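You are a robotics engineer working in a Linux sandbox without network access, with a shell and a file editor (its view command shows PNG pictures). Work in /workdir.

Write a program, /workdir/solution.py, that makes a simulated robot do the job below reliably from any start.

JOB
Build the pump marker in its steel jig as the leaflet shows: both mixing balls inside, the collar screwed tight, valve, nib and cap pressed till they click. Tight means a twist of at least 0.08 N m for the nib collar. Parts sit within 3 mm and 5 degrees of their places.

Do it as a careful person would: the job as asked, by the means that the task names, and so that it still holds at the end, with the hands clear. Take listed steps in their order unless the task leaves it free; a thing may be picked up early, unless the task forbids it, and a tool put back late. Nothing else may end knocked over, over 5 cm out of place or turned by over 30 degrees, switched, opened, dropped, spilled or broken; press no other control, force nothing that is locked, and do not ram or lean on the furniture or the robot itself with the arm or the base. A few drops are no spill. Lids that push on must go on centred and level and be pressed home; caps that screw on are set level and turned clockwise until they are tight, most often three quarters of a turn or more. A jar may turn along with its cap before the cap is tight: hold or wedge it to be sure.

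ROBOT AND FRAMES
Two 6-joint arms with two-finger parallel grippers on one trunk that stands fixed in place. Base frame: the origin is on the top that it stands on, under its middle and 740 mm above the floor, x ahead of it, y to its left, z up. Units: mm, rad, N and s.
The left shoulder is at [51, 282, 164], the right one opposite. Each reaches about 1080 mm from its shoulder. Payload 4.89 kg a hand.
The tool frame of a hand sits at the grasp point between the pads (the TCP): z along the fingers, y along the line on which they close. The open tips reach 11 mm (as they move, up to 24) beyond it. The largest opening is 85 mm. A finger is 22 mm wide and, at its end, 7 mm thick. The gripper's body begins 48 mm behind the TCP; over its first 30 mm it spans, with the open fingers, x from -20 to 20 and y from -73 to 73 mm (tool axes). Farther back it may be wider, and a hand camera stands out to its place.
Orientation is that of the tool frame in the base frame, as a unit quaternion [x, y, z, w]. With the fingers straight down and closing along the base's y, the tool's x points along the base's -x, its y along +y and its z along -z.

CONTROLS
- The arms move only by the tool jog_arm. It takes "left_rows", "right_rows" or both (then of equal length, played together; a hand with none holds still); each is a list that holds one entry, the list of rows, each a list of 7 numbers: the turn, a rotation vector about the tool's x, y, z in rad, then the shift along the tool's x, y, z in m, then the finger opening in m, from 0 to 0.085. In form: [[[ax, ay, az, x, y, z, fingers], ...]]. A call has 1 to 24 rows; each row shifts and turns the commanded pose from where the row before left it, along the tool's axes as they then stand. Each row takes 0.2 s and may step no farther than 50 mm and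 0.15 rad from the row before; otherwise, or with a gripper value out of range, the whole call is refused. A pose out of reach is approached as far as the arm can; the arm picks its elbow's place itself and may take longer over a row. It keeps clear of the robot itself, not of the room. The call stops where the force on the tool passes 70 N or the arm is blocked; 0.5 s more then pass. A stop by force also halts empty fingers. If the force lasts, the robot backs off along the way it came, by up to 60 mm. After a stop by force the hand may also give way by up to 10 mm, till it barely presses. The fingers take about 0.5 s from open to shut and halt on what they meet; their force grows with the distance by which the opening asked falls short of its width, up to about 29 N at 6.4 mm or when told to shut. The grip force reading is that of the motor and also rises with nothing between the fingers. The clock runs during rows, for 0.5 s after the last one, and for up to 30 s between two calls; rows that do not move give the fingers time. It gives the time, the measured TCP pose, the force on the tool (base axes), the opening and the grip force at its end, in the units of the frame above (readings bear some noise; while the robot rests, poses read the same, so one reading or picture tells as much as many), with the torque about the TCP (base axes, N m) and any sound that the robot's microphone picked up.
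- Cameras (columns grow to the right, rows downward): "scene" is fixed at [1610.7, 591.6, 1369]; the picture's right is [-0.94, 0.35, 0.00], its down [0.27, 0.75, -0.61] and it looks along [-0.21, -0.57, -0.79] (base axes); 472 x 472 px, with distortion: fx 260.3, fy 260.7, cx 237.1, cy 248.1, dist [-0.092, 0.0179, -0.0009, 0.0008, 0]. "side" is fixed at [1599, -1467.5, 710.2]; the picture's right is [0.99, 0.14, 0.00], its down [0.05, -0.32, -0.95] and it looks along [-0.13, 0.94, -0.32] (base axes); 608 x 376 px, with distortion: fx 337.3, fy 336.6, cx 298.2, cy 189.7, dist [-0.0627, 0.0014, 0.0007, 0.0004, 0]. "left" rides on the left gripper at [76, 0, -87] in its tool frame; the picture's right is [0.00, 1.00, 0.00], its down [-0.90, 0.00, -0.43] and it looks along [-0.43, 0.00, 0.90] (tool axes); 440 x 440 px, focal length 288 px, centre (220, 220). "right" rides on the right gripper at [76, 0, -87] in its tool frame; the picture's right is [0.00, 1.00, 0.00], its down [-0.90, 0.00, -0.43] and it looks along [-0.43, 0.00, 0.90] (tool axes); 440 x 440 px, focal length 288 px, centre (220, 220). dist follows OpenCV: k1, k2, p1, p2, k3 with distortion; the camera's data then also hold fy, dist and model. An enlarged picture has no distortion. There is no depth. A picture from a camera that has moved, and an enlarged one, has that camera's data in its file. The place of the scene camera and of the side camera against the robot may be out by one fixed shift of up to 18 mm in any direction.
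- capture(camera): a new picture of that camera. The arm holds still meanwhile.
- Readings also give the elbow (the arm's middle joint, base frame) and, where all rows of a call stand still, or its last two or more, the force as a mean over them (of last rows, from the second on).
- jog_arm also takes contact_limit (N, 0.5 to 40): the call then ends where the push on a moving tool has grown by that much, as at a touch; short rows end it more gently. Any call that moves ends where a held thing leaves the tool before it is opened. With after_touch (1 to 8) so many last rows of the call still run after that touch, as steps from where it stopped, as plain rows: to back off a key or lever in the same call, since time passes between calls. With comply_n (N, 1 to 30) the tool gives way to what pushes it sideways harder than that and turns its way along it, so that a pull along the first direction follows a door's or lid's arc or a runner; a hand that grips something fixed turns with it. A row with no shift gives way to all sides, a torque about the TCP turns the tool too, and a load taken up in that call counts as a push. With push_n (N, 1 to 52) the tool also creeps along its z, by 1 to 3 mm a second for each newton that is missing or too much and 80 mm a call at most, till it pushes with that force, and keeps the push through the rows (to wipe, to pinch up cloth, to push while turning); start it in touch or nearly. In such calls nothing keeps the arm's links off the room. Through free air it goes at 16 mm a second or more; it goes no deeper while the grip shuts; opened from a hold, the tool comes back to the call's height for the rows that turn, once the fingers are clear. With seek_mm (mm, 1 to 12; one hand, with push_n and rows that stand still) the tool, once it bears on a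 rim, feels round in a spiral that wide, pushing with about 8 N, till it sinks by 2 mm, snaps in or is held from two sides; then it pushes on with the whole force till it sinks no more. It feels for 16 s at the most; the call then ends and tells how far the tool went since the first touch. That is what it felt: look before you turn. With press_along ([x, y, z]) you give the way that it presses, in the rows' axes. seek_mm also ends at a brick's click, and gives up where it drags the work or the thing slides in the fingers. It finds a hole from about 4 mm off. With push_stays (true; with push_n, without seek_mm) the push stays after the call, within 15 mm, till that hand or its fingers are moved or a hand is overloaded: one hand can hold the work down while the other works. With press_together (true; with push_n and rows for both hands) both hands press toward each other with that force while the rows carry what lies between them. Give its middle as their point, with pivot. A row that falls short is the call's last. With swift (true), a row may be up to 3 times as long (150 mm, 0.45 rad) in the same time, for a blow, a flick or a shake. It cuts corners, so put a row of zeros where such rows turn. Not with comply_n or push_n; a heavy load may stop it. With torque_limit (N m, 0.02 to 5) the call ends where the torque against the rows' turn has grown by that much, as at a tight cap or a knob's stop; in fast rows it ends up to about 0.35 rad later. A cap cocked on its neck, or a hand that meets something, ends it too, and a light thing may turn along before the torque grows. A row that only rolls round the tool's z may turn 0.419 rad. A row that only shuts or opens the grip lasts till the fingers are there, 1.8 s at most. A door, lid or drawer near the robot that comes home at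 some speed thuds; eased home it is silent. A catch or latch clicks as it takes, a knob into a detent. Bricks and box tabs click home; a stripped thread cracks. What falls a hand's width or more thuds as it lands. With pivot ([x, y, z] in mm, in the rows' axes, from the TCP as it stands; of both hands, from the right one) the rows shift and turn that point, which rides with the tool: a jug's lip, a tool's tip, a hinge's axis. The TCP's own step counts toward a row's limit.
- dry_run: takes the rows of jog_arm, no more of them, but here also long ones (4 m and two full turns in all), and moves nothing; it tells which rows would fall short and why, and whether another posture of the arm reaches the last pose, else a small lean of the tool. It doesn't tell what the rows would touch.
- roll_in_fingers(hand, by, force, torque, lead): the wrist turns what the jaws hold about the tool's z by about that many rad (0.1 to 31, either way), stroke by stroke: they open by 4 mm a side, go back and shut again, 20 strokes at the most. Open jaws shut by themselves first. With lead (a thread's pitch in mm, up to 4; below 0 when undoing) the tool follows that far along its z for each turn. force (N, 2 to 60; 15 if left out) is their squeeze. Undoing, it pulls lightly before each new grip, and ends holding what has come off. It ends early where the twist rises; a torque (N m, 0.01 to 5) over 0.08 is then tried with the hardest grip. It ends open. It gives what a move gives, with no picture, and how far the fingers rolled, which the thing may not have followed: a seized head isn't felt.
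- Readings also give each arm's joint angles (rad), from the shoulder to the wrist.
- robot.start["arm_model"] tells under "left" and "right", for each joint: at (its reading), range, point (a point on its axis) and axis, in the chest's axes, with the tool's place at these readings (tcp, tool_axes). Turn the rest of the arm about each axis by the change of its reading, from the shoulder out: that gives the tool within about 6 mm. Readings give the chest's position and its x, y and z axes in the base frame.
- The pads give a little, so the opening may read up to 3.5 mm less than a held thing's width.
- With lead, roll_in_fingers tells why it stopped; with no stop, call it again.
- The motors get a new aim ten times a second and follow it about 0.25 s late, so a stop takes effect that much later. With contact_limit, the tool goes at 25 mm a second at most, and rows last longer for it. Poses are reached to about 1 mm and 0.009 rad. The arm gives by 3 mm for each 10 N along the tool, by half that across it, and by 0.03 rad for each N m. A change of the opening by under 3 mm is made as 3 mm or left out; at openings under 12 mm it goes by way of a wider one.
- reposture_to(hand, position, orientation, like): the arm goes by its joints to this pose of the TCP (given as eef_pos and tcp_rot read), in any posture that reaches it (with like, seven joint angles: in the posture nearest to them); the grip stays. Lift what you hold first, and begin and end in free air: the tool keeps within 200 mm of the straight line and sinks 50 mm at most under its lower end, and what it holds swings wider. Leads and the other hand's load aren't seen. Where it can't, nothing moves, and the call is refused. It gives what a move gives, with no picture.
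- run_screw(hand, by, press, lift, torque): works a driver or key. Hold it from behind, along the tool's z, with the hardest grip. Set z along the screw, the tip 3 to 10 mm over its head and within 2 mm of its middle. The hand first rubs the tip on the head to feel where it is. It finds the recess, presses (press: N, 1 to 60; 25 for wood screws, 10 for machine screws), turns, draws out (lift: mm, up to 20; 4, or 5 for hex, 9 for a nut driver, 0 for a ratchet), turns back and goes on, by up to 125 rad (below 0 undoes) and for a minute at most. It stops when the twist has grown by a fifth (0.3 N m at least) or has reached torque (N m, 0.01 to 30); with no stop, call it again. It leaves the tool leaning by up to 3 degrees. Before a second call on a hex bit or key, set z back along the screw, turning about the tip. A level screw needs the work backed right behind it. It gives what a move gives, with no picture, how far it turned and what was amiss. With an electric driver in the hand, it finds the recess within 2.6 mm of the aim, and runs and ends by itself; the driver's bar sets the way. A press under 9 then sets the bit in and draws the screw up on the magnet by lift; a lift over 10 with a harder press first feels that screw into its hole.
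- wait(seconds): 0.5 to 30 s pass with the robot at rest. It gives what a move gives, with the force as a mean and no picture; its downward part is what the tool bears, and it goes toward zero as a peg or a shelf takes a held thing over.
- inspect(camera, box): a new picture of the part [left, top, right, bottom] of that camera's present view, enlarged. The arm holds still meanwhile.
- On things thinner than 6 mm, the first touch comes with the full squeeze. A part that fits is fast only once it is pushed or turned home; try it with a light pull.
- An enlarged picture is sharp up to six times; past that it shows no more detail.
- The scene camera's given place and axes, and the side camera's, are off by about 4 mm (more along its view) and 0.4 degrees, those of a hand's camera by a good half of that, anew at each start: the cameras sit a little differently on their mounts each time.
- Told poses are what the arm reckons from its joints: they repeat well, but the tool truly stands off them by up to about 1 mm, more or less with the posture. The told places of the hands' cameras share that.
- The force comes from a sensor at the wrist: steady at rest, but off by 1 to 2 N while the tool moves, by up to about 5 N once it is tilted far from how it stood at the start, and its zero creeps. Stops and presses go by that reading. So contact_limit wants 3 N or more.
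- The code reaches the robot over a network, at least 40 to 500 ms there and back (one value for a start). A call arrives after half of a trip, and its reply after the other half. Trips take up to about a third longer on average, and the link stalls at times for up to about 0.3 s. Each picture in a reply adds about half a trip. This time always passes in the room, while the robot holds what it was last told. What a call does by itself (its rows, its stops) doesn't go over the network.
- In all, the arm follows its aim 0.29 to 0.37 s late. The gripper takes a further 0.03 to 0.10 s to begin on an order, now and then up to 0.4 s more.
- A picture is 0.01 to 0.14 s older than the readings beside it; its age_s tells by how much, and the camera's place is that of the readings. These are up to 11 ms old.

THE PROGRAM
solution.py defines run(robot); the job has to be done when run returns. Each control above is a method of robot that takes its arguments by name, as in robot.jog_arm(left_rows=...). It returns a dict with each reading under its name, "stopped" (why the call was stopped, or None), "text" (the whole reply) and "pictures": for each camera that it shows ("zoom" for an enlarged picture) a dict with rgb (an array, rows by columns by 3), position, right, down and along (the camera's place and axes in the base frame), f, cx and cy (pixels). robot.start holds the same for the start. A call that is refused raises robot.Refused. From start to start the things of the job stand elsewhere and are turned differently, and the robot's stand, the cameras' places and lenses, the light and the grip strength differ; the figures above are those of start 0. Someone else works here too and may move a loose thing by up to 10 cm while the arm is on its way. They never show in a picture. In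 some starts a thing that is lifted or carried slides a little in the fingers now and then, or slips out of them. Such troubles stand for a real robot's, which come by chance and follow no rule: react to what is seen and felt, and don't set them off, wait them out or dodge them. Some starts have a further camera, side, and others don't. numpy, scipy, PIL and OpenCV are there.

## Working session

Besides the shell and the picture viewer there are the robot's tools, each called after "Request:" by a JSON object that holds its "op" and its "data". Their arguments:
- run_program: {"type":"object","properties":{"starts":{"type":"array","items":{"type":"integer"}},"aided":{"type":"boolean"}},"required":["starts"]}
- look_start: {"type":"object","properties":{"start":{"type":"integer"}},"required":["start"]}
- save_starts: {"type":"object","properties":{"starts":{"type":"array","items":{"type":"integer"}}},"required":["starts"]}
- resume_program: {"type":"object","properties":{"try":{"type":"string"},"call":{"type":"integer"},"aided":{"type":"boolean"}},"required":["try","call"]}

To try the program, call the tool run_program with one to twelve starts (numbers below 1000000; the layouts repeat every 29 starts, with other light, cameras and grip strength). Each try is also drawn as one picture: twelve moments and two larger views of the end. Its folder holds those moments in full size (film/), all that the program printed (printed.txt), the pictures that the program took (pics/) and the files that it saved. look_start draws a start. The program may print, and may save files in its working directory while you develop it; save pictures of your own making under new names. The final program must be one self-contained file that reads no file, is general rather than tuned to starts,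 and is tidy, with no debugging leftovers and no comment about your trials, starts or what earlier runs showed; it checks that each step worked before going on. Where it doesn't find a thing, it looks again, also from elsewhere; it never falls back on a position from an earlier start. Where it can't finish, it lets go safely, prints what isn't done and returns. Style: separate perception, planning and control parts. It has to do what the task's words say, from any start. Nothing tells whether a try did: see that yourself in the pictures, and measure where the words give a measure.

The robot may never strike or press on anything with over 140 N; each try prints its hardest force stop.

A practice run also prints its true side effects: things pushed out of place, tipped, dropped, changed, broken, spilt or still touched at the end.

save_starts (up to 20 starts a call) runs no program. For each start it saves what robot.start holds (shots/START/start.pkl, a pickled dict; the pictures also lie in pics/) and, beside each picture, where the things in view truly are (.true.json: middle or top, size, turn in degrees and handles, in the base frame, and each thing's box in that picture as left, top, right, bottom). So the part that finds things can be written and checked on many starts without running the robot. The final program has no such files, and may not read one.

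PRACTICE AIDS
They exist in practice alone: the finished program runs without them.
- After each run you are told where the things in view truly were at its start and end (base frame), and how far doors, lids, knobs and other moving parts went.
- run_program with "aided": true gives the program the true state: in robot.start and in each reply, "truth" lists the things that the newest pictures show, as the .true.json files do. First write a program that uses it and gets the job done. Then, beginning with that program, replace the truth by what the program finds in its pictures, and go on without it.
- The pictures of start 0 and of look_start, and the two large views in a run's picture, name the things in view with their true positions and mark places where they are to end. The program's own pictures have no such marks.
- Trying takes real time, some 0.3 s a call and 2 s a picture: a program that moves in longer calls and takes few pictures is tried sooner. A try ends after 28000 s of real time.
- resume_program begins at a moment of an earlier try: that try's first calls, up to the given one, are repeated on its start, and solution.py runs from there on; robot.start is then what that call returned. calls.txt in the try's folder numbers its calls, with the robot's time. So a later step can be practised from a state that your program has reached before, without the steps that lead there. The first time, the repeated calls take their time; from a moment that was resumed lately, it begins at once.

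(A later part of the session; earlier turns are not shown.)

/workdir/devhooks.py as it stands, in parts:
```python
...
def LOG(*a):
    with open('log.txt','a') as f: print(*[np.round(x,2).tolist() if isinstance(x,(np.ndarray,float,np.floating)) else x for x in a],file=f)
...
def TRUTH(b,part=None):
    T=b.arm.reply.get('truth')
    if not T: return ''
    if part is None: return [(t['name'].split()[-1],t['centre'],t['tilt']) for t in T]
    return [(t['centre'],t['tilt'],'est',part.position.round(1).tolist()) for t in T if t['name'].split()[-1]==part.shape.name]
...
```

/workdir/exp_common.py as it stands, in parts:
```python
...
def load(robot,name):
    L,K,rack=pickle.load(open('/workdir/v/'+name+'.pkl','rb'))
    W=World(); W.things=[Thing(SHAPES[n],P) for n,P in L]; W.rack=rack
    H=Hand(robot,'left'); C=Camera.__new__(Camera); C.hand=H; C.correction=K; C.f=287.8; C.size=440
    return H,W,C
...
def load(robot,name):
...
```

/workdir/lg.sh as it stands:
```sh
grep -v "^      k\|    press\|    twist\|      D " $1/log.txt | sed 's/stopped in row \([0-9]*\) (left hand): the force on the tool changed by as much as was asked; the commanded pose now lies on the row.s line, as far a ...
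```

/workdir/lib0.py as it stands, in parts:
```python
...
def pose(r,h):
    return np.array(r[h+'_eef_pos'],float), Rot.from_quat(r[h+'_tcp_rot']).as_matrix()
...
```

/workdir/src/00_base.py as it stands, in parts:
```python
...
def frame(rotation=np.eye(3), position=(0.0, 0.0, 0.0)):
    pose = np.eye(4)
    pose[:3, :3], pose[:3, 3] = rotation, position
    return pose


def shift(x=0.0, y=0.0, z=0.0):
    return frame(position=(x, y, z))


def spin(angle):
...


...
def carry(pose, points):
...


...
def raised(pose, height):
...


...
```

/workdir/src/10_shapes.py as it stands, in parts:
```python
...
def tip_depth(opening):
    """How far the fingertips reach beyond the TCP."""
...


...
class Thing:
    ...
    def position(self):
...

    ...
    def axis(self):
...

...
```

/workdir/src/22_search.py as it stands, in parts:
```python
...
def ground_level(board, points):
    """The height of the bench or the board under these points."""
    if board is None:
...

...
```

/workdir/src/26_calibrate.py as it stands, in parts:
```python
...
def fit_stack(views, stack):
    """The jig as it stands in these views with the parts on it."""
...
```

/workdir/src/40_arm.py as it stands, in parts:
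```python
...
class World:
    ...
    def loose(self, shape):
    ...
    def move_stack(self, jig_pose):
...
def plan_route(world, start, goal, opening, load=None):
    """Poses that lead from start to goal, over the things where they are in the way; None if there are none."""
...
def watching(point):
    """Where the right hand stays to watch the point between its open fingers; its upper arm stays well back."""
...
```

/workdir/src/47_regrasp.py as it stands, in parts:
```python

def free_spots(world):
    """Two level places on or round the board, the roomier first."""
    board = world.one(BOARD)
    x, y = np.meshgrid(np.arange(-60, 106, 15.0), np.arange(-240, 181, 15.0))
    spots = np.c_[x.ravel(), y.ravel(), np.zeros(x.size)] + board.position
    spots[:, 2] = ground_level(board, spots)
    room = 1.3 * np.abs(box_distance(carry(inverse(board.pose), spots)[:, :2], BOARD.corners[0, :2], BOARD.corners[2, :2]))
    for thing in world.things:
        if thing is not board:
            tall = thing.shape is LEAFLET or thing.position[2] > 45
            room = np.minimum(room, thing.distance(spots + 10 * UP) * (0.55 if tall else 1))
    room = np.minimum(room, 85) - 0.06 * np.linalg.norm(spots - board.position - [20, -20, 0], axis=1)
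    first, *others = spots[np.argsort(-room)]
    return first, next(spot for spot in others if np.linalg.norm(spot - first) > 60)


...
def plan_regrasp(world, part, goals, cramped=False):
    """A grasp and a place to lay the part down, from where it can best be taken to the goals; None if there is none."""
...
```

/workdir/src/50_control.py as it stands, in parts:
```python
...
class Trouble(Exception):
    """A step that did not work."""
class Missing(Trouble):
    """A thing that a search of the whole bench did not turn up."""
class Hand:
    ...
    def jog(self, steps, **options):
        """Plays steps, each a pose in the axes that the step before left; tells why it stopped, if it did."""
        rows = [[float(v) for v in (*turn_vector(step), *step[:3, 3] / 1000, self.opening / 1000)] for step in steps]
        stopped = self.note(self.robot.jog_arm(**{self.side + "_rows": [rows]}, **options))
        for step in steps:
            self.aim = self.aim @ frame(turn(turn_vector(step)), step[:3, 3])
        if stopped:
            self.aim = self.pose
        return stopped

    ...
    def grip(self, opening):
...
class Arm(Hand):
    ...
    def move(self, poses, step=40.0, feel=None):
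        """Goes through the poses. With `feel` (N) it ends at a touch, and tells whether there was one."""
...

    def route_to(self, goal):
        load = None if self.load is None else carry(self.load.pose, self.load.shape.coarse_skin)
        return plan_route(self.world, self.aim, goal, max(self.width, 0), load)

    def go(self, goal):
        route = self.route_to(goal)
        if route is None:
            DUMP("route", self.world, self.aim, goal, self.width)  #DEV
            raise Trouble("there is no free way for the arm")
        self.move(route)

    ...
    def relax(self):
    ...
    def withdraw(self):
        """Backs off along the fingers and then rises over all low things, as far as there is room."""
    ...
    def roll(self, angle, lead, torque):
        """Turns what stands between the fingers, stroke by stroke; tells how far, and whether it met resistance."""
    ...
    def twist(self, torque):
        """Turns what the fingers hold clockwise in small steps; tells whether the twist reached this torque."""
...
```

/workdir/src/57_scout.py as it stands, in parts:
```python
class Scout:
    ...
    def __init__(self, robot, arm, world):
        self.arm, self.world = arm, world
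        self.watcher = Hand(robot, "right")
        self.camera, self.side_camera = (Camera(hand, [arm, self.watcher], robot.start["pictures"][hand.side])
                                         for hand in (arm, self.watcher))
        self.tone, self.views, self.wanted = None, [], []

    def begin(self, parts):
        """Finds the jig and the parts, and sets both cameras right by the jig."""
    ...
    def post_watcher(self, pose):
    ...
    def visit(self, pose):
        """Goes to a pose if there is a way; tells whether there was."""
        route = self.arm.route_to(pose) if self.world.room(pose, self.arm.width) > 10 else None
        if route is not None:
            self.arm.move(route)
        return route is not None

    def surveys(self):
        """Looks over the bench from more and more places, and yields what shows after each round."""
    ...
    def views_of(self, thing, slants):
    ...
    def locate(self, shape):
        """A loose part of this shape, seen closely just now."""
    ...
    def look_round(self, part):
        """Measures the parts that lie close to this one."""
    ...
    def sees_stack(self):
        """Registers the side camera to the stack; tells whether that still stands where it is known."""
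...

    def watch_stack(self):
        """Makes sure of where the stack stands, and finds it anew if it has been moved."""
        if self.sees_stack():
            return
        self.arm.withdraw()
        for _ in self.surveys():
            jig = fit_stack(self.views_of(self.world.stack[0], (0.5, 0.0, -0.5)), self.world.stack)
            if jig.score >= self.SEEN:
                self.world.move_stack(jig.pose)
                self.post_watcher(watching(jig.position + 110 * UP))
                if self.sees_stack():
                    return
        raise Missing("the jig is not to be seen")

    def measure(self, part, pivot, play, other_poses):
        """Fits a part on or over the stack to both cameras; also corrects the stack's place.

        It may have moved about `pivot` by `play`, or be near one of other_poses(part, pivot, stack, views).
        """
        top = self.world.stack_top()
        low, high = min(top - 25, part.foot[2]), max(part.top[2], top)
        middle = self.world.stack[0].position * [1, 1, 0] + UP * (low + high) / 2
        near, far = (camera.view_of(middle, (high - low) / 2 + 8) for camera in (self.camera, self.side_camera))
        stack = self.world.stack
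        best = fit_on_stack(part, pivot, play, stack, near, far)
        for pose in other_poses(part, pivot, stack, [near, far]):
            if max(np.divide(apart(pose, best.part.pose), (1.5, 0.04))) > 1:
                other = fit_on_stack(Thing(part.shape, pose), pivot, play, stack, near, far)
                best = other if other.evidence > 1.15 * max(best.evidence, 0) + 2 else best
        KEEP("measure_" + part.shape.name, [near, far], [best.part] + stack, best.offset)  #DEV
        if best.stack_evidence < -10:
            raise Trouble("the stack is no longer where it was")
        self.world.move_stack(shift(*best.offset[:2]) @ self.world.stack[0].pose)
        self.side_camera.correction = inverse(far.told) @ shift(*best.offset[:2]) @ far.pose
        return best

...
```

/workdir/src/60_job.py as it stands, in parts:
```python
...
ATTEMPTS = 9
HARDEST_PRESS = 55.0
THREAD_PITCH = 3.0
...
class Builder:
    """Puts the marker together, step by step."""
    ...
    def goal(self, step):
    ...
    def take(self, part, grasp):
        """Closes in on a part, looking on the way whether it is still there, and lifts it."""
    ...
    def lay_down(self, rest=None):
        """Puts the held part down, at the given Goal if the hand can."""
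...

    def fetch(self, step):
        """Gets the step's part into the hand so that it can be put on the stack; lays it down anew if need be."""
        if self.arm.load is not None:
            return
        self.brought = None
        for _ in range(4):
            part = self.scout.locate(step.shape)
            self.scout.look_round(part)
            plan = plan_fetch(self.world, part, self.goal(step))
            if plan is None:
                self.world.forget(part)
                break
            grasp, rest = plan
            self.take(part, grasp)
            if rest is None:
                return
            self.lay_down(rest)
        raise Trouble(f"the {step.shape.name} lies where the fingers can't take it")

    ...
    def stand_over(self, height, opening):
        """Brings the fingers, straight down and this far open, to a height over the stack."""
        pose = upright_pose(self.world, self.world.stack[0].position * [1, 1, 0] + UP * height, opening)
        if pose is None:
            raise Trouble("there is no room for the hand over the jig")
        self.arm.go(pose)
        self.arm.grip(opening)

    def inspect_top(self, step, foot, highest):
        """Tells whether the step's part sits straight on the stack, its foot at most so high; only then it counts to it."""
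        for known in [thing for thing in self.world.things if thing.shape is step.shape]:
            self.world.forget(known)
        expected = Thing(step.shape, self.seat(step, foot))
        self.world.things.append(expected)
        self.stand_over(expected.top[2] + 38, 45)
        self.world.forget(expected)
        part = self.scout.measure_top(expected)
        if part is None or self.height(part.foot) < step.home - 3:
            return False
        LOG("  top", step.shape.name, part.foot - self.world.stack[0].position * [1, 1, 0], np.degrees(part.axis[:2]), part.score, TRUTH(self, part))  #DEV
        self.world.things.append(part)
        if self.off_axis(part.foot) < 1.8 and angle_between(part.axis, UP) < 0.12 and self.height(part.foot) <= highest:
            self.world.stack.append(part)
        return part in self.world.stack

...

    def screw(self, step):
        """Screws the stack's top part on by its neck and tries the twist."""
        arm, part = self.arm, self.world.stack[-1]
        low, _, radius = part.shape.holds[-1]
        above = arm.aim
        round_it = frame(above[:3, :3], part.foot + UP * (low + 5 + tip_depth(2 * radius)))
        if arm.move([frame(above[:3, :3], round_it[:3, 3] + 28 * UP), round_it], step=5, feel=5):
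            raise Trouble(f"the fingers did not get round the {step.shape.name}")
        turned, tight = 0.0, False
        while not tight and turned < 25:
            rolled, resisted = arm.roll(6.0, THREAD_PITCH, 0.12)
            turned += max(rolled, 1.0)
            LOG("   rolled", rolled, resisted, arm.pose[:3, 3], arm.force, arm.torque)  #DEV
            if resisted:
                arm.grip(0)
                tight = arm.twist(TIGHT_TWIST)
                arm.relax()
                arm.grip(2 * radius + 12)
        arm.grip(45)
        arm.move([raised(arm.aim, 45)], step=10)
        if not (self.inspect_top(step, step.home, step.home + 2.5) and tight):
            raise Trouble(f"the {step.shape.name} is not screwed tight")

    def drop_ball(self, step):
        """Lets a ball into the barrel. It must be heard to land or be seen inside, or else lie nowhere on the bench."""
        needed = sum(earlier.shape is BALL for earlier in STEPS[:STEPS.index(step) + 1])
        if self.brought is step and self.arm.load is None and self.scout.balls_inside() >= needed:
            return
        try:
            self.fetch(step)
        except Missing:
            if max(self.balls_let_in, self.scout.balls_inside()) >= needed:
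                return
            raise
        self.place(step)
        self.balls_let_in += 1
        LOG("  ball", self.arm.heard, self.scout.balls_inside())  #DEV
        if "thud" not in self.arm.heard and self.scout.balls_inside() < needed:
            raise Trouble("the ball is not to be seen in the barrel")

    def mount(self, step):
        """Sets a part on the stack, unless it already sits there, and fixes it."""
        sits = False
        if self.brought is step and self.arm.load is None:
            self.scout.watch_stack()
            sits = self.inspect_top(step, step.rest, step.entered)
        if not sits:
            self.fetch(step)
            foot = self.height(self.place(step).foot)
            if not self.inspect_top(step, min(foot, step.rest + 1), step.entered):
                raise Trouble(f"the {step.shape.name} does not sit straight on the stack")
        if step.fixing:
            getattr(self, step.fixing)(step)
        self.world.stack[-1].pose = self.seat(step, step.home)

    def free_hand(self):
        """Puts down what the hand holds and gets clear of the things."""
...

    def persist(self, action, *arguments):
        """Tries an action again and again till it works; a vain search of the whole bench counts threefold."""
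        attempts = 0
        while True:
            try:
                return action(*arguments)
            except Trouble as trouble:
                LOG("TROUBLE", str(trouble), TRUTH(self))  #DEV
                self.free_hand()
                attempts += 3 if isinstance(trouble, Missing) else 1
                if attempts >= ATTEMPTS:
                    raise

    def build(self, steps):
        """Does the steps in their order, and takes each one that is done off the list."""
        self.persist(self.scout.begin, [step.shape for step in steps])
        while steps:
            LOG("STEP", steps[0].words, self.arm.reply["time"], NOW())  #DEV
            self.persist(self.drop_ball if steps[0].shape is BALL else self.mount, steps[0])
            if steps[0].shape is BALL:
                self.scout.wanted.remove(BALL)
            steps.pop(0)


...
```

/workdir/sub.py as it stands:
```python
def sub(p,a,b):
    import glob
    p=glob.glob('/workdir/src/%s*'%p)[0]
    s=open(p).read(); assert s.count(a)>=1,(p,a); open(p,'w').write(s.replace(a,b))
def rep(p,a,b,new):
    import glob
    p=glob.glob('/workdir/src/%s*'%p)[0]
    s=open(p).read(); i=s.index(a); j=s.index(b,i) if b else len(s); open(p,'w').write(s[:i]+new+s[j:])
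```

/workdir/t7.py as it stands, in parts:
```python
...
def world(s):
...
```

```bash
cd /workdir; cat runs/043_start23/log.txt; bash lg.sh runs/038_start23 220 | head -40; sed -n 36,80p runs/038_start23/calls.txt | cut -c1-150
```

```text
1 jig [395.0, -19.0, 15.0] 0
1 barrel [443.0, 252.0, 58.0] 0
1 valve [355.0, 142.0, 11.0] 0
1 collar [460.0, 182.0, 23.0] 100
1 nib [483.0, 295.0, 13.0] 70
1 cap [367.0, 260.0, 24.0] 90
1 board [440.0, 185.0, 8.0] 0
1 leaflet [215.0, 7.0, 133.0] 0
 survey 9 [('board', [441.0, 185.0, 0.0], 0.87), ('leaflet', [306.0, 12.0, 0.0], 0.93), ('jig', [396.0, -18.0, 15.0], 0.0), ('barrel', [444.0, 253.0, 58.0], 0.36), ('cap', [368.0, 261.0, 25.0], 0.65), ('valve', [356.0, 1
 calib 6 [-0.01, 0.32, -0.43] [4.84, 0.18, 0.41] [394.45, -18.57, 15.0] 0.54
 survey 9 [('board', [439.0, 185.0, 0.0], 0.85), ('leaflet', [309.0, 7.0, 0.0], 0.93), ('jig', [394.0, -19.0, 15.0], 0.0), ('barrel', [442.0, 253.0, 58.0], 0.38), ('cap', [366.0, 261.0, 25.0], 0.64), ('valve', [354.0, 14
STEP barrel in the jig 50.5 102
 close barrel 3 [442.4, 252.59, 57.52] -> [442.49, 252.28, 57.27] [-0.0, -0.0, 1.0] 0.68 0.68
  take barrel [442.48, 252.28, 93.57] [0.0, 0.0, -1.0] [-0.98, 0.2, -0.0] 28.3 46.3
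   track [-0.08, -0.01, 0.0] 0.55 0.68
   track [0.2, -0.01, 0.0] 0.58 0.68
   track [-0.1, 0.12, 0.0] 0.59 0.68
  watch [-0.26, 1.83, -4.71] 0.34 0.54
     fit barrel [0.07, -0.0, -0.11] [-0.13, 0.48, -0.01] off [-0.02, -0.0, -0.5] [0.05, -0.08, -0.09] [0.63, 0.65, 0.56, 0.45] 464 494
      others [(523, [1.0, 0.0, 19.0], 0), (523, [1.0, 0.0, 19.0], 0), (516, [1.0, 0.0, 19.0], 0), (516, [1.0, 0.0, 19.0], 0)]
     fit barrel [-0.24, -0.06, 0.86] [-0.13, 0.74, 0.04] off [-0.05, 0.08, -0.25] [0.08, -0.07, -0.03] [0.27, 0.23, 0.56, 0.43] 5 458
   line [-0.0, 1.66] 69.83 [0.35, -0.39] [([395.0, -18.0, 119.0], 1, 'est', [394.7, -17.2, 119.3])]
     fit barrel [0.44, -0.07, -0.28] [-0.04, -0.07, -0.13] off [0.17, -0.2, -0.5] [0.01, 0.0, -0.04] [0.61, 0.65, 0.5, 0.44] 450 354
      others [(512, [1.0, -0.0, 18.0], 0), (512, [1.0, 0.0, 18.0], 0), (508, [1.0, -0.0, 18.0], 0), (508, [1.0, 0.0, 18.0], 0)]
     fit barrel [2.85, -0.07, 2.53] [-0.05, -4.5, -0.12] off [0.18, -0.19, -0.51] [0.01, 0.0, -0.03] [0.62, 0.64, 0.5, 0.43] 454 351
   line [-0.03, 0.84] 35.93 [-0.1, 0.1] [([395.0, -18.0, 85.0], 0, 'est', [394.5, -17.8, 85.4])]
    ! touch [] [394.6, -18.3, 90.9] [0.1, -0.4, 0.3] 28.1
   down True [0.11, 0.32, 6.25] [0.1, -0.4, 0.3] [([395.0, -19.0, 56.0], 0, 'est', [394.7, -18.4, 55.7])]
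     fit barrel [0.0, 0.79, -0.13] [0.04, -0.06, 0.11] off [-0.09, 0.41, -0.32] [-0.03, -0.03, 0.0] [0.49, 0.61, 0.58, 0.45] 398 498
      others [(601, [0.0, 1.0, -0.0], 0), (600, [0.0, 1.0, -0.0], 0), (597, [0.0, 1.0, -0.0], 0), (586, [0.0, 1.0, -0.0], 0)]
     fit barrel [-0.24, -0.5, 3.61] [-2.8, 0.02, 0.08] off [-0.07, 0.39, -0.42] [-0.03, -0.03, -0.03] [0.48, 0.61, 0.58, 0.44] 393 497
  top barrel [-0.22, 0.35, 6.12] [-0.03, -0.06] 0.55 [([395.0, -19.0, 56.0], 0, 'est', [394.3, -18.1, 55.6])]
STEP first ball in the barrel 116.5 172
 close ball 3 [599.41, 173.34, 6.0] -> [600.14, 175.52, 5.92] [0.0, 0.0, 1.0] 0.61 0.61
  take ball [600.14, 175.52, 27.0] [-0.0, -0.0, -1.0] [-0.97, 0.26, 0.0] 12.0 30.0
   track [-0.3, -0.05, 0.0] 0.69 0.61
   track [0.11, -0.24, 0.0] 0.7 0.61
   track [0.14, -0.3, 0.0] 0.61 0.61
  watch [-0.12, -0.18, 0.51] 0.09 0.41
     fit ball [0.03, -0.65, 0.03] [0.2, -0.0, 0.01] off [-0.52, 0.12, -0.31] [0.13, -0.14, -0.11] [0.52, 0.65, 0.47, 0.61] 18 381
      others [(23, [0.0, -0.0, 4.0], 0), (23, [0.0, -0.0, 4.0], 0), (23, [0.0, -0.0, 4.0], 0), (-1, [-1.0, -0.0, -10.0], 0)]
     fit ball [0.01, -0.21, 0.08] [-0.13, 0.01, 0.01] off [-0.42, 0.23, -0.06] [0.18, -0.11, -0.14] [0.14, 0.16, 0.48, 0.61] -5 390
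   line [-0.56, 0.51] 144.67 [0.09, -0.13] [([394.0, -18.0, 151.0], 97, 'est', [393.4, -17.7, 150.7])]
     fit ball [0.43, -0.45, -0.12] [0.14, 0.04, 0.02] off [0.31, -0.06, 0.07] [0.07, -0.16, -0.13] [0.73, 0.47, 0.51, 0.55] 19 303
      others [(19, [0.0, 0.0, 4.0], 0), (19, [0.0, 0.0, 4.0], 0), (12, [-6.0, -0.0, 13.0], 1), (-3, [-0.0, 0.0, -11.0], 0)]
     fit ball [-0.81, -0.56, 0.53] [0.45, -0.15, 0.21] off [0.38, -0.02, 0.14] [0.15, -0.14, -0.15] [0.48, 0.11, 0.52, 0.51] 4 282
   line [-0.94, 0.47] 110.37 [0.06, -0.19] [([394.0, -18.0, 116.0], 97, 'est', [393.4, -17.9, 116.4])]
     fit ball [0.33, -0.56, 0.14] [0.16, 0.04, 0.01] off [-0.04, 0.03, 0.12] [0.09, -0.17, -0.14] [0.73, 0.59, 0.52, 0.56] 22 312
36 72.5 s inspect
37 77.6 s jog_arm
38 81.5 s jog_arm
39 81.8 s inspect
40 85.7 s jog_arm
41 86.0 s inspect
42 88.1 s jog_arm
43 88.4 s inspect
44 91.0 s jog_arm
45 92.7 s jog_arm
46 92.9 s inspect
47 96.7 s jog_arm
48 97.0 s inspect
49 97.4 s inspect
50 101.5 s jog_arm
51 101.7 s inspect
52 102.2 s inspect
53 105.5 s jog_arm
54 110.5 s jog_arm
55 112.1 s jog_arm
56 113.8 s jog_arm
57 114.9 s jog_arm
58 116.5 s jog_arm
59 116.8 s inspect
60 117.3 s inspect
61 119.8 s jog_arm
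62 124.7 s jog_arm
63 125.0 s inspect
64 129.9 s jog_arm
65 130.2 s inspect
66 134.2 s jog_arm
67 134.5 s inspect
68 139.4 s jog_arm
69 143.2 s jog_arm
70 143.5 s inspect
71 147.2 s jog_arm
72 147.4 s inspect
73 149.5 s jog_arm
74 149.8 s inspect
75 152.6 s jog_arm
76 154.2 s jog_arm
77 154.6 s inspect
78 159.5 s jog_arm
79 159.8 s inspect
80 160.2 s inspect
```

```bash
cd /workdir; cat > solution.py <<'E'
def run(robot):
    robot.wait(seconds=1)
    robot.capture(camera='scene')
E
```

```text
(no output)
```

Request:
{"op": "resume_program", "data": {"try": "038_start23", "call": 62, "aided": true}}

```text
start 23: the program ran to its end; ended at 127 s after 2 calls; force stops 0; side effects: none; picture: runs/044_start23/film.png
truly, at the start (base frame, mm): steel marker jig middle [395.0, -19.0, 15.0], turned 86.0 degrees; marker barrel middle [443.0, 252.0, 58.0], turned -11.0 degrees; mixing ball middle [515.0, 370.0, 6.0], turned 26.0 degrees; mixing ball middle [601.0, 175.0, 6.0], turned -93.0 degrees; pump valve middle [355.0, 142.0, 11.0], turned -91.0 degrees; nib collar middle [460.0, 182.0, 23.0], turned -93.0 degrees; felt nib middle [483.0, 295.0, 13.0], turned 77.0 degrees; pump marker cap middle [367.0, 260.0, 24.0], turned 172.0 degrees; marker parts board middle [440.0, 185.0, 8.0], turned 90.0 degrees; pump marker leaflet middle [215.0, 7.0, 133.0], turned 89.0 degrees
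truly, at the end (base frame, mm): steel marker jig middle [395.0, -19.0, 15.0], turned 86.0 degrees; marker barrel middle [395.0, -19.0, 56.0], turned -34.0 degrees; mixing ball middle [515.0, 370.0, 6.0], turned 26.0 degrees; mixing ball middle [601.0, 175.0, 6.0], turned -93.0 degrees; pump valve middle [355.0, 142.0, 11.0], turned -91.0 degrees; nib collar middle [458.0, 182.0, 23.0], turned -133.0 degrees; felt nib middle [483.0, 295.0, 13.0], turned 78.0 degrees; pump marker cap middle [-155.0, 298.0, 16.0], turned 176.0 degrees; marker parts board middle [440.0, 185.0, 8.0], turned 90.0 degrees; pump marker leaflet middle [215.0, 7.0, 133.0], turned 89.0 degrees
```

```bash
cd /workdir; sed -n 25,44p runs/038_start23/calls.txt | cut -c1-150 | tr '\n' ';'; cat > solution.py <<'E'
def run(robot):
    print(robot.start.get('left_eef_pos'), robot.start.get('left_grip_width'))
    for k in range(6):
        r=robot.wait(seconds=4)
        T=robot.capture(camera='scene').get('truth') or []
        print(r['time'],[(x['name'][-4:],x['centre']) for x in T if x['name'][-3:] in ('cap','lar')])
E
```

```text
25 44.0 s inspect;26 47.6 s jog_arm;27 47.9 s inspect;28 50.5 s jog_arm;29 50.8 s inspect;30 59.4 s jog_arm;31 62.7 s jog_arm;32 63.0 s inspect;33 67.7 s jog_arm;34 68.0 s inspect;35 72.2 s jog_arm;36 72.5 s inspect;37 77.6 s jog_arm;38 81.5 s jog_arm;39 81.8 s inspect;40 85.7 s jog_arm;41 86.0 s inspect;42 88.1 s jog_arm;43 88.4 s inspect;44 91.0 s jog_arm;
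```

Request:
{"op": "resume_program", "data": {"try": "038_start23", "call": 35, "aided": true}}

```text
start 23: the program ran to its end; ended at 104 s after 12 calls; force stops 0; side effects: none; picture: runs/045_start23/film.png
truly, at the start (base frame, mm): steel marker jig middle [395.0, -19.0, 15.0], turned 86.0 degrees; marker barrel middle [443.0, 252.0, 58.0], turned -11.0 degrees; mixing ball middle [515.0, 370.0, 6.0], turned 26.0 degrees; mixing ball middle [601.0, 175.0, 6.0], turned -93.0 degrees; pump valve middle [355.0, 142.0, 11.0], turned -91.0 degrees; nib collar middle [460.0, 182.0, 23.0], turned -93.0 degrees; felt nib middle [483.0, 295.0, 13.0], turned 77.0 degrees; pump marker cap middle [367.0, 260.0, 24.0], turned 172.0 degrees; marker parts board middle [440.0, 185.0, 8.0], turned 90.0 degrees; pump marker leaflet middle [215.0, 7.0, 133.0], turned 89.0 degrees
truly, at the end (base frame, mm): steel marker jig middle [395.0, -19.0, 15.0], turned 86.0 degrees; marker barrel middle [443.0, 252.0, 58.0], turned -11.0 degrees; mixing ball middle [515.0, 370.0, 6.0], turned 26.0 degrees; mixing ball middle [601.0, 175.0, 6.0], turned -93.0 degrees; pump valve middle [355.0, 142.0, 11.0], turned -91.0 degrees; nib collar middle [460.0, 182.0, 23.0], turned -93.0 degrees; felt nib middle [483.0, 295.0, 13.0], turned 77.0 degrees; pump marker cap middle [367.0, 260.0, 24.0], turned 172.0 degrees; marker parts board middle [440.0, 185.0, 8.0], turned 90.0 degrees; pump marker leaflet middle [215.0, 7.0, 133.0], turned 89.0 degrees
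[424.9, 319.5, 227.1] 85.1
77.0 [('llar', [460.0, 182.0, 23.0]), (' cap', [367.0, 260.0, 24.0])]
82.2 [('llar', [460.0, 182.0, 23.0]), (' cap', [367.0, 260.0, 24.0])]
87.4 [('llar', [460.0, 182.0, 23.0]), (' cap', [367.0, 260.0, 24.0])]
92.6 [('llar', [460.0, 182.0, 23.0]), (' cap', [367.0, 260.0, 24.0])]
97.8 [('llar', [460.0, 182.0, 23.0]), (' cap', [367.0, 260.0, 24.0])]
103.1 [('llar', [460.0, 182.0, 23.0]), (' cap', [367.0, 260.0, 24.0])]
```

Request:
{"op": "resume_program", "data": {"try": "038_start23", "call": 43, "aided": true}}

```text
start 23: the program ran to its end; ended at 120 s after 12 calls; force stops 0; side effects: none; picture: runs/046_start23/film.png
truly, at the start (base frame, mm): steel marker jig middle [395.0, -19.0, 15.0], turned 86.0 degrees; marker barrel middle [443.0, 252.0, 58.0], turned -11.0 degrees; mixing ball middle [515.0, 370.0, 6.0], turned 26.0 degrees; mixing ball middle [601.0, 175.0, 6.0], turned -93.0 degrees; pump valve middle [355.0, 142.0, 11.0], turned -91.0 degrees; nib collar middle [460.0, 182.0, 23.0], turned -93.0 degrees; felt nib middle [483.0, 295.0, 13.0], turned 77.0 degrees; pump marker cap middle [367.0, 260.0, 24.0], turned 172.0 degrees; marker parts board middle [440.0, 185.0, 8.0], turned 90.0 degrees; pump marker leaflet middle [215.0, 7.0, 133.0], turned 89.0 degrees
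truly, at the end (base frame, mm): steel marker jig middle [395.0, -19.0, 15.0], turned 86.0 degrees; marker barrel middle [443.0, 252.0, 58.0], turned -11.0 degrees; mixing ball middle [515.0, 370.0, 6.0], turned 26.0 degrees; mixing ball middle [601.0, 175.0, 6.0], turned -93.0 degrees; pump valve middle [355.0, 142.0, 11.0], turned -91.0 degrees; nib collar middle [460.0, 182.0, 23.0], turned -93.0 degrees; felt nib middle [483.0, 295.0, 13.0], turned 77.0 degrees; pump marker cap middle [367.0, 260.0, 24.0], turned 172.0 degrees; marker parts board middle [440.0, 185.0, 8.0], turned 90.0 degrees; pump marker leaflet middle [215.0, 7.0, 133.0], turned 89.0 degrees
[442.6, 251.9, 93.6] 46.5
93.4 [('llar', [460.0, 182.0, 23.0]), (' cap', [367.0, 260.0, 24.0])]
98.6 [('llar', [460.0, 182.0, 23.0]), (' cap', [367.0, 260.0, 24.0])]
103.8 [('llar', [460.0, 182.0, 23.0]), (' cap', [367.0, 260.0, 24.0])]
109.0 [('llar', [460.0, 182.0, 23.0]), (' cap', [367.0, 260.0, 24.0])]
114.3 [('llar', [460.0, 182.0, 23.0]), (' cap', [367.0, 260.0, 24.0])]
119.5 [('llar', [460.0, 182.0, 23.0]), (' cap', [367.0, 260.0, 24.0])]
```

```bash
cd /workdir; python3 - <<'E'
from sub import *
sub('47','''def free_spots(world):''','''def teeters(part, board):
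    """Whether a part lies so near the board's edge that it may roll off, and far, once the board is stirred."""
    if part.shape not in (NIB, CAP) or abs(part.axis[2]) > 0.1 or part.position[2] < part.shape.radius + BOARD_TOP / 2:
        return False
    rolled = part.position + np.outer((-7, 7), np.cross(part.axis, UP))
    return not ground_level(board, rolled).all()


def free_spots(world):''')
sub('60','''    def fetch(self, step):''','''    def secure(self, step):
        """Lays the step's part down in a safe place if it teeters."""
        part = self.scout.locate(step.shape)
        self.scout.look_round(part)
        plan = teeters(part, self.world.one(BOARD)) and plan_regrasp(self.world, part, [self.goal(step)])
        if plan:
            self.take(part, plan[0])
            self.lay_down(plan[1])

    def fetch(self, step):''')
sub('60','''        while steps:
''','''        for step in steps:
            if any(teeters(part, self.world.one(BOARD)) for part in self.world.loose(step.shape)):
                self.persist(self.secure, step)
        while steps:
''')
rep('57','    def watch_stack(self):','    def measure(self','''    def watch_stack(self):
        """Makes sure of where the stack stands, and finds it anew if it has been moved or that is in doubt."""
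        if not self.in_doubt and self.sees_stack():
            return
        self.arm.withdraw()
        for _ in itertools.chain([None], self.surveys()):
            jig = fit_stack(self.views_of(self.world.stack[0], (0.5, 0.0, -0.5)), self.world.stack)
            LOG("  refit", jig.position - self.world.stack[0].position, jig.score)  #DEV
            if jig.score >= self.SEEN:
                self.world.move_stack(jig.pose)
                self.post_watcher(watching(jig.position + 110 * UP))
                self.side_camera.correction, self.in_doubt = np.eye(4), False
                if self.sees_stack():
                    return
        raise Missing("the jig is not to be seen")

''')
sub('57','''        self.tone, self.views, self.wanted = None, [], []
''','''        self.tone, self.views, self.wanted = None, [], []
        self.in_doubt = False       # whether the stack may have shifted
''')
sub('60','''                self.free_hand()
                attempts +=''','''                self.scout.in_doubt |= self.brought is not None
                self.free_hand()
                attempts +=''')
E
grep -n "brought" src/*.py
```

```text
src/60_job.py:40:        self.brought = None         # the step whose part was last known to be at the stack
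src/60_job.py:90:        self.brought = None
src/60_job.py:105:        self.brought = None
src/60_job.py:171:        self.brought = step
src/60_job.py:252:        if self.brought is step and self.arm.load is None and self.scout.balls_inside() >= needed:
src/60_job.py:269:        if self.brought is step and self.arm.load is None:
src/60_job.py:296:                self.scout.in_doubt |= self.brought is not None
```

```bash
cd /workdir; python3 - <<'E'
from sub import *
rep('57','    def watch_stack(self):','    def measure(self','''    def find_stack(self):
        """Measures the stack's place anew from close by; searches the bench if it isn't there."""
        self.arm.withdraw()
        for _ in itertools.chain([None], self.surveys()):
            jig = fit_stack(self.views_of(self.world.stack[0], (0.5, 0.0, -0.5)), self.world.stack)
            LOG("  refit", jig.position - self.world.stack[0].position, jig.score)  #DEV
            if jig.score >= self.SEEN:
                self.world.move_stack(jig.pose)
                self.post_watcher(watching(jig.position + 110 * UP))
                self.side_camera.correction = np.eye(4)
                if self.sees_stack():
                    return
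        raise Missing("the jig is not to be seen")

    def watch_stack(self):
        if not self.sees_stack():
            self.find_stack()

''')
sub('57','''        self.in_doubt = False       # whether the stack may have shifted
''','')
sub('57','if self.world.room(pose, self.arm.width) > 10 else None','if self.arm.room(pose) > 10 else None')
rep('50','    def route_to(self, goal):','    def go(self','''    def load_points(self):
        return None if self.load is None else carry(self.load.pose, self.load.shape.coarse_skin)

    def room(self, pose):
        return self.world.room(pose, max(self.width, 0), load=self.load_points())

    def route_to(self, goal):
        return plan_route(self.world, self.aim, goal, max(self.width, 0), self.load_points())

''')
rep('60','    def persist(self','    def build(self','''    def persist(self, action, *arguments):
        """Tries an action again and again till it works; a vain search of the whole bench counts threefold."""
        attempts, at_stack = 0, False
        while True:
            try:
                if at_stack:
                    self.scout.find_stack()
                return action(*arguments)
            except Trouble as trouble:
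                LOG("TROUBLE", str(trouble), TRUTH(self))  #DEV
                at_stack = self.brought is not None
                self.free_hand()
                attempts += 3 if isinstance(trouble, Missing) else 1
                if attempts >= ATTEMPTS:
                    raise

''')
sub('60','''        sits = False
        if self.brought is step and self.arm.load is None:
            self.scout.watch_stack()
            sits = self.inspect_top(step, step.rest, step.entered)
        if not sits:
''','''        if not (self.brought is step and self.arm.load is None and self.inspect_top(step, step.rest, step.entered)):
''')
rep('60','    def screw(self','    def drop_ball(','''    def screw(self, step):
        """Screws the stack's top part on by its neck and tries the twist. If it binds too early, it is undone."""
        arm, part = self.arm, self.world.stack[-1]
        low, _, radius = part.shape.holds[-1]
        above = arm.aim
        round_it = frame(above[:3, :3], part.foot + UP * (low + 5 + tip_depth(2 * radius)))
        if arm.move([frame(above[:3, :3], round_it[:3, 3] + 28 * UP), round_it], step=5, feel=5):
            raise Trouble(f"the fingers did not get round the {step.shape.name}")
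        turned, tight = 0.0, False
        while not tight and turned < 25:
            rolled, resisted = arm.roll(6.0, THREAD_PITCH, 0.12)
            turned += max(rolled, 1.0)
            LOG("   rolled", rolled, resisted, arm.pose[:3, 3], arm.force, arm.torque)  #DEV
            if resisted:
                arm.grip(0)
                tight = arm.twist(TIGHT_TWIST)
                arm.relax()
                arm.grip(2 * radius + 12)
        arm.grip(45)
        arm.move([raised(arm.aim, 45)], step=10)
        if not (self.inspect_top(step, step.home, step.home + 2.5) and tight):
            raise Trouble(f"the {step.shape.name} is not screwed tight")

''')
E
grep -n "rolled\|top collar" runs/037_start*/log.txt | cut -c1-170 | head -40
```

```text
runs/037_start10/log.txt:169:  top collar [-0.1, 0.08, 97.68] [-0.02, 0.09] 0.58 [([507.0, -55.0, 120.0], 0, 'est', [506.9, -54.6, 120.2])]
runs/037_start10/log.txt:170:   rolled 6.0 False [506.6, -54.8, 142.7] [-0.2, -0.3, -0.1] [0.05, -0.02, -0.01]
runs/037_start10/log.txt:171:   rolled 6.0 False [506.7, -55.7, 140.3] [0.6, -0.5, 0.0] [0.09, 0.08, -0.01]
runs/037_start10/log.txt:173:   rolled 0.31 True [507.0, -55.5, 140.1] [0.4, -0.2, 0.7] [0.03, 0.07, -0.01]
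runs/037_start10/log.txt:186:  top collar [-0.05, -0.0, 91.8] [-0.06, 0.18] 0.58 [([507.0, -55.0, 114.0], 0, 'est', [506.7, -54.3, 114.3])]
runs/037_start11/log.txt:245:  top collar [0.04, -0.12, 97.27] [0.24, -0.01] 0.55 [([529.0, -88.0, 120.0], 0, 'est', [528.3, -86.4, 119.8])]
runs/037_start11/log.txt:246:   rolled 6.0 False [528.6, -88.1, 141.9] [0.0, 0.4, -0.7] [-0.09, 0.04, -0.02]
runs/037_start11/log.txt:247:   rolled 6.0 False [528.7, -89.3, 139.0] [0.3, 0.0, -0.7] [-0.01, 0.09, -0.02]
runs/037_start11/log.txt:249:   rolled 0.31 True [528.7, -89.1, 138.7] [0.2, 0.1, -1.1] [-0.03, 0.08, -0.01]
runs/037_start11/log.txt:261:  top collar [0.06, -0.16, 91.33] [0.21, 0.04] 0.56 [([529.0, -88.0, 114.0], 0, 'est', [528.7, -86.7, 113.8])]
runs/037_start12/log.txt:172:  top collar [0.08, -0.06, 97.43] [0.16, 0.22] 0.56 [([394.0, -78.0, 120.0], 0, 'est', [394.5, -77.1, 119.9])]
runs/037_start12/log.txt:173:   rolled 6.0 False [393.8, -77.2, 142.9] [0.3, -0.2, -0.3] [0.0, 0.03, 0.02]
runs/037_start12/log.txt:174:   rolled 6.0 False [395.7, -79.9, 140.3] [0.3, -0.1, -0.2] [0.01, 0.04, 0.0]
runs/037_start12/log.txt:176:   rolled 0.31 True [395.9, -80.4, 139.6] [0.4, 0.2, -0.4] [-0.05, 0.07, 0.0]
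runs/037_start12/log.txt:186:  top collar [0.16, -0.09, 91.64] [0.03, 0.24] 0.56 [([394.0, -78.0, 114.0], 0, 'est', [394.0, -77.7, 114.1])]
runs/037_start13/log.txt:197:  top collar [0.08, -0.03, 97.29] [0.27, 0.09] 0.56 [([484.0, -75.0, 120.0], 0, 'est', [483.6, -74.4, 119.8])]
runs/037_start13/log.txt:198:   rolled 6.0 False [483.4, -74.0, 143.0] [0.1, -0.1, 0.4] [0.0, 0.04, -0.01]
runs/037_start13/log.txt:199:   rolled 6.0 False [484.6, -74.4, 140.2] [-0.2, -0.3, 0.4] [0.02, 0.0, 0.0]
runs/037_start13/log.txt:201:   rolled 0.33 True [485.3, -74.4, 140.1] [0.1, 0.0, 0.1] [0.02, 0.03, 0.0]
runs/037_start13/log.txt:212:  top collar [0.14, -0.1, 91.53] [0.14, 0.2] 0.58 [([484.0, -75.0, 114.0], 0, 'est', [483.3, -74.1, 114.0])]
runs/037_start14/log.txt:179:  top collar [-0.08, -0.09, 97.66] [-0.14, 0.07] 0.57 [([458.0, -47.0, 120.0], 0, 'est', [458.8, -47.0, 120.2])]
runs/037_start14/log.txt:180:   rolled 6.0 False [458.2, -46.8, 142.7] [-0.9, -0.2, 0.1] [0.01, -0.12, 0.0]
runs/037_start14/log.txt:181:   rolled 6.0 False [457.7, -47.1, 139.6] [0.1, 0.3, 0.2] [-0.04, 0.02, -0.01]
runs/037_start14/log.txt:183:   rolled 0.44 True [457.7, -47.1, 139.5] [-0.5, 0.4, 0.4] [-0.06, -0.05, 0.0]
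runs/037_start14/log.txt:195:  top collar [-0.11, -0.2, 91.64] [-0.14, 0.05] 0.56 [([458.0, -47.0, 114.0], 0, 'est', [458.5, -47.2, 114.1])]
runs/037_start15/log.txt:201:  top collar [0.04, 0.03, 97.4] [0.13, 0.14] 0.55 [([477.0, -107.0, 120.0], 0, 'est', [476.1, -106.4, 119.9])]
runs/037_start15/log.txt:202:   rolled 6.0 False [477.6, -106.7, 143.1] [0.0, 0.3, 0.1] [-0.03, -0.01, -0.01]
runs/037_start15/log.txt:203:   rolled 6.0 False [477.8, -106.0, 140.8] [0.1, 0.4, 0.0] [-0.04, 0.01, 0.01]
runs/037_start15/log.txt:205:   rolled 0.33 True [477.7, -105.6, 140.5] [0.0, 0.0, 0.2] [0.01, -0.01, 0.0]
runs/037_start15/log.txt:216:  top collar [0.1, 0.09, 91.38] [0.1, 0.17] 0.53 [([477.0, -107.0, 114.0], 0, 'est', [476.4, -106.6, 113.9])]
runs/037_start16/log.txt:164:  top collar [0.09, -0.03, 97.47] [0.06, 0.2] 0.59 [([510.0, -99.0, 120.0], 0, 'est', [510.6, -98.4, 120.0])]
runs/037_start16/log.txt:165:   rolled 6.0 False [510.5, -98.5, 142.6] [1.1, 0.1, 0.2] [-0.02, 0.16, -0.01]
runs/037_start16/log.txt:166:   rolled 6.0 False [508.7, -99.0, 139.8] [1.1, 0.5, 0.2] [-0.08, 0.15, -0.01]
runs/037_start16/log.txt:168:   rolled 0.33 True [508.9, -98.6, 139.5] [0.6, 0.3, 0.3] [-0.04, 0.06, 0.01]
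runs/037_start16/log.txt:179:  top collar [-0.0, -0.11, 91.58] [0.12, 0.19] 0.57 [([510.0, -99.0, 114.0], 0, 'est', [510.6, -99.0, 114.1])]
runs/037_start17/log.txt:249:  top collar [0.03, 0.19, 97.54] [0.15, 0.28] 0.55 [([391.0, -99.0, 120.0], 0, 'est', [391.3, -100.5, 120.0])]
runs/037_start17/log.txt:250:   rolled 6.0 False [391.1, -100.5, 142.6] [-0.2, -0.1, -0.3] [-0.02, -0.05, -0.01]
runs/037_start17/log.txt:251:   rolled 6.0 False [391.6, -98.9, 139.3] [-0.1, -0.2, -0.3] [0.0, -0.03, 0.0]
runs/037_start17/log.txt:253:   rolled 0.33 True [391.7, -99.2, 139.0] [-0.1, -0.5, -0.5] [0.03, -0.03, 0.0]
runs/037_start17/log.txt:263:  top collar [0.06, 0.08, 91.82] [-0.01, 0.5] 0.55 [([391.0, -99.0, 114.0], 0, 'est', [391.4, -100.0, 114.3])]
```

```bash
cd /workdir; python3 - <<'E'
from sub import *
rep('60','    def screw(self','    def drop_ball(','''    @contextlib.contextmanager
    def fingers_round(self, part):
        """Has the open fingers round the neck of a part on the stack, and lifts them off again afterwards."""
        low, _, radius = part.shape.holds[-1]
        round_it = frame(self.arm.aim[:3, :3], part.foot + UP * (low + 5 + tip_depth(2 * radius)))
        if self.arm.move([raised(round_it, 28), round_it], step=5, feel=5):
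            raise Trouble(f"the fingers did not get round the {part.shape.name}")
        yield
        self.arm.grip(WORKING_OPENING)
        self.arm.move([raised(self.arm.aim, 45)], step=10)

    def screw(self, step):
        """Screws the stack's top part on and tries the twist. If it binds before it is down, it is undone again."""
        arm, turned, tight = self.arm, 0.0, False
        with self.fingers_round(self.world.stack[-1]):
            while not tight and turned < 25:
                rolled, resisted = arm.roll(6.0, THREAD_PITCH, 0.12)
                turned += max(rolled, 1.0)
                LOG("   rolled", rolled, resisted, arm.pose[:3, 3], arm.force, arm.torque)  #DEV
                if resisted:
                    opening = arm.opening
                    arm.grip(0)
                    tight = arm.twist(TIGHT_TWIST)
                    arm.relax()
                    arm.grip(opening + 4)
        down = self.inspect_top(step, step.home, step.home + 2.5)
        if tight and not down and self.world.one(step.shape) is not None:
            with self.fingers_round(self.world.one(step.shape)):
                arm.roll(-turned - 2, -THREAD_PITCH, 2 * TIGHT_TWIST)
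        if not (tight and down):
            raise Trouble(f"the {step.shape.name} is not screwed tight")

''')
sub('60','self.stand_over(expected.top[2] + 38, 45)','self.stand_over(expected.top[2] + 38, WORKING_OPENING)')
sub('60','HARDEST_PRESS = 55.0','WORKING_OPENING = 45.0\nHARDEST_PRESS = 55.0')
E
grep -n "twist at the wrist" runs/037_start1[0-3]/log.txt | cut -c1-200
cat > inj1.py <<'E'


# fault injection (dev only)
_once=set()
def once(k):
    if k in _once: return False
    _once.add(k); return True
_place=Builder.place
def place(self,step):
    d={'valve':(5,-4,0.0),'collar':(-14,11,0.2),'nib':(45,-50,0.4)}.get(step.shape.name)
    if d and once(step.shape.name):
        j=self.world.stack[0].pose; LOG('INJECT',d)
        self.world.move_stack(shift(d[0],d[1])@j@spin(d[2]))
    return _place(self,step)
Builder.place=place
_roll=Arm.roll; _twist=Arm.twist
def roll(self,a,l,t):
    r=_roll(self,a,l,t); LOG('roll',a,r,self.width,self.pose[:3,3])
    if once('roll'): _once.add('fake'); LOG('INJECT bind'); return r[0],True
    return r
def twist(self,t):
    if 'fake' in _once: _once.remove('fake'); return True
    return _twist(self,t)
Arm.roll=roll; Arm.twist=twist
E
cat build.py; python3 build.py devhooks.py
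```

```text
runs/037_start10/log.txt:172:    ! the twist at the wrist rose to the torque asked for [] [507.0, -55.5, 140.1] [0.4, -0.2, 0.7] 34.3
runs/037_start11/log.txt:248:    ! the twist at the wrist rose to the torque asked for [] [528.7, -89.1, 138.7] [0.2, 0.1, -1.1] 34.4
runs/037_start12/log.txt:175:    ! the twist at the wrist rose to the torque asked for [] [395.9, -80.4, 139.6] [0.4, 0.2, -0.4] 34.4
runs/037_start13/log.txt:200:    ! the twist at the wrist rose to the torque asked for [] [485.3, -74.4, 140.1] [0.1, 0.0, 0.1] 34.3
import glob,sys
text=''.join(open(p).read() for p in sorted(glob.glob('/workdir/src/*.py')))
if len(sys.argv)>1: text+=''.join(open(p).read() for p in sys.argv[1:])
else: text=''.join(l for l in text.splitlines(True) if '#DEV' not in l)
open('/workdir/solution.py','w').write(text)
```

```bash
cd /workdir; python3 - <<'E'
from sub import *
sub('60','arm.grip(opening + 4)','arm.grip(opening)')
E
python3 build.py devhooks.py
```

```text
(no output)
```

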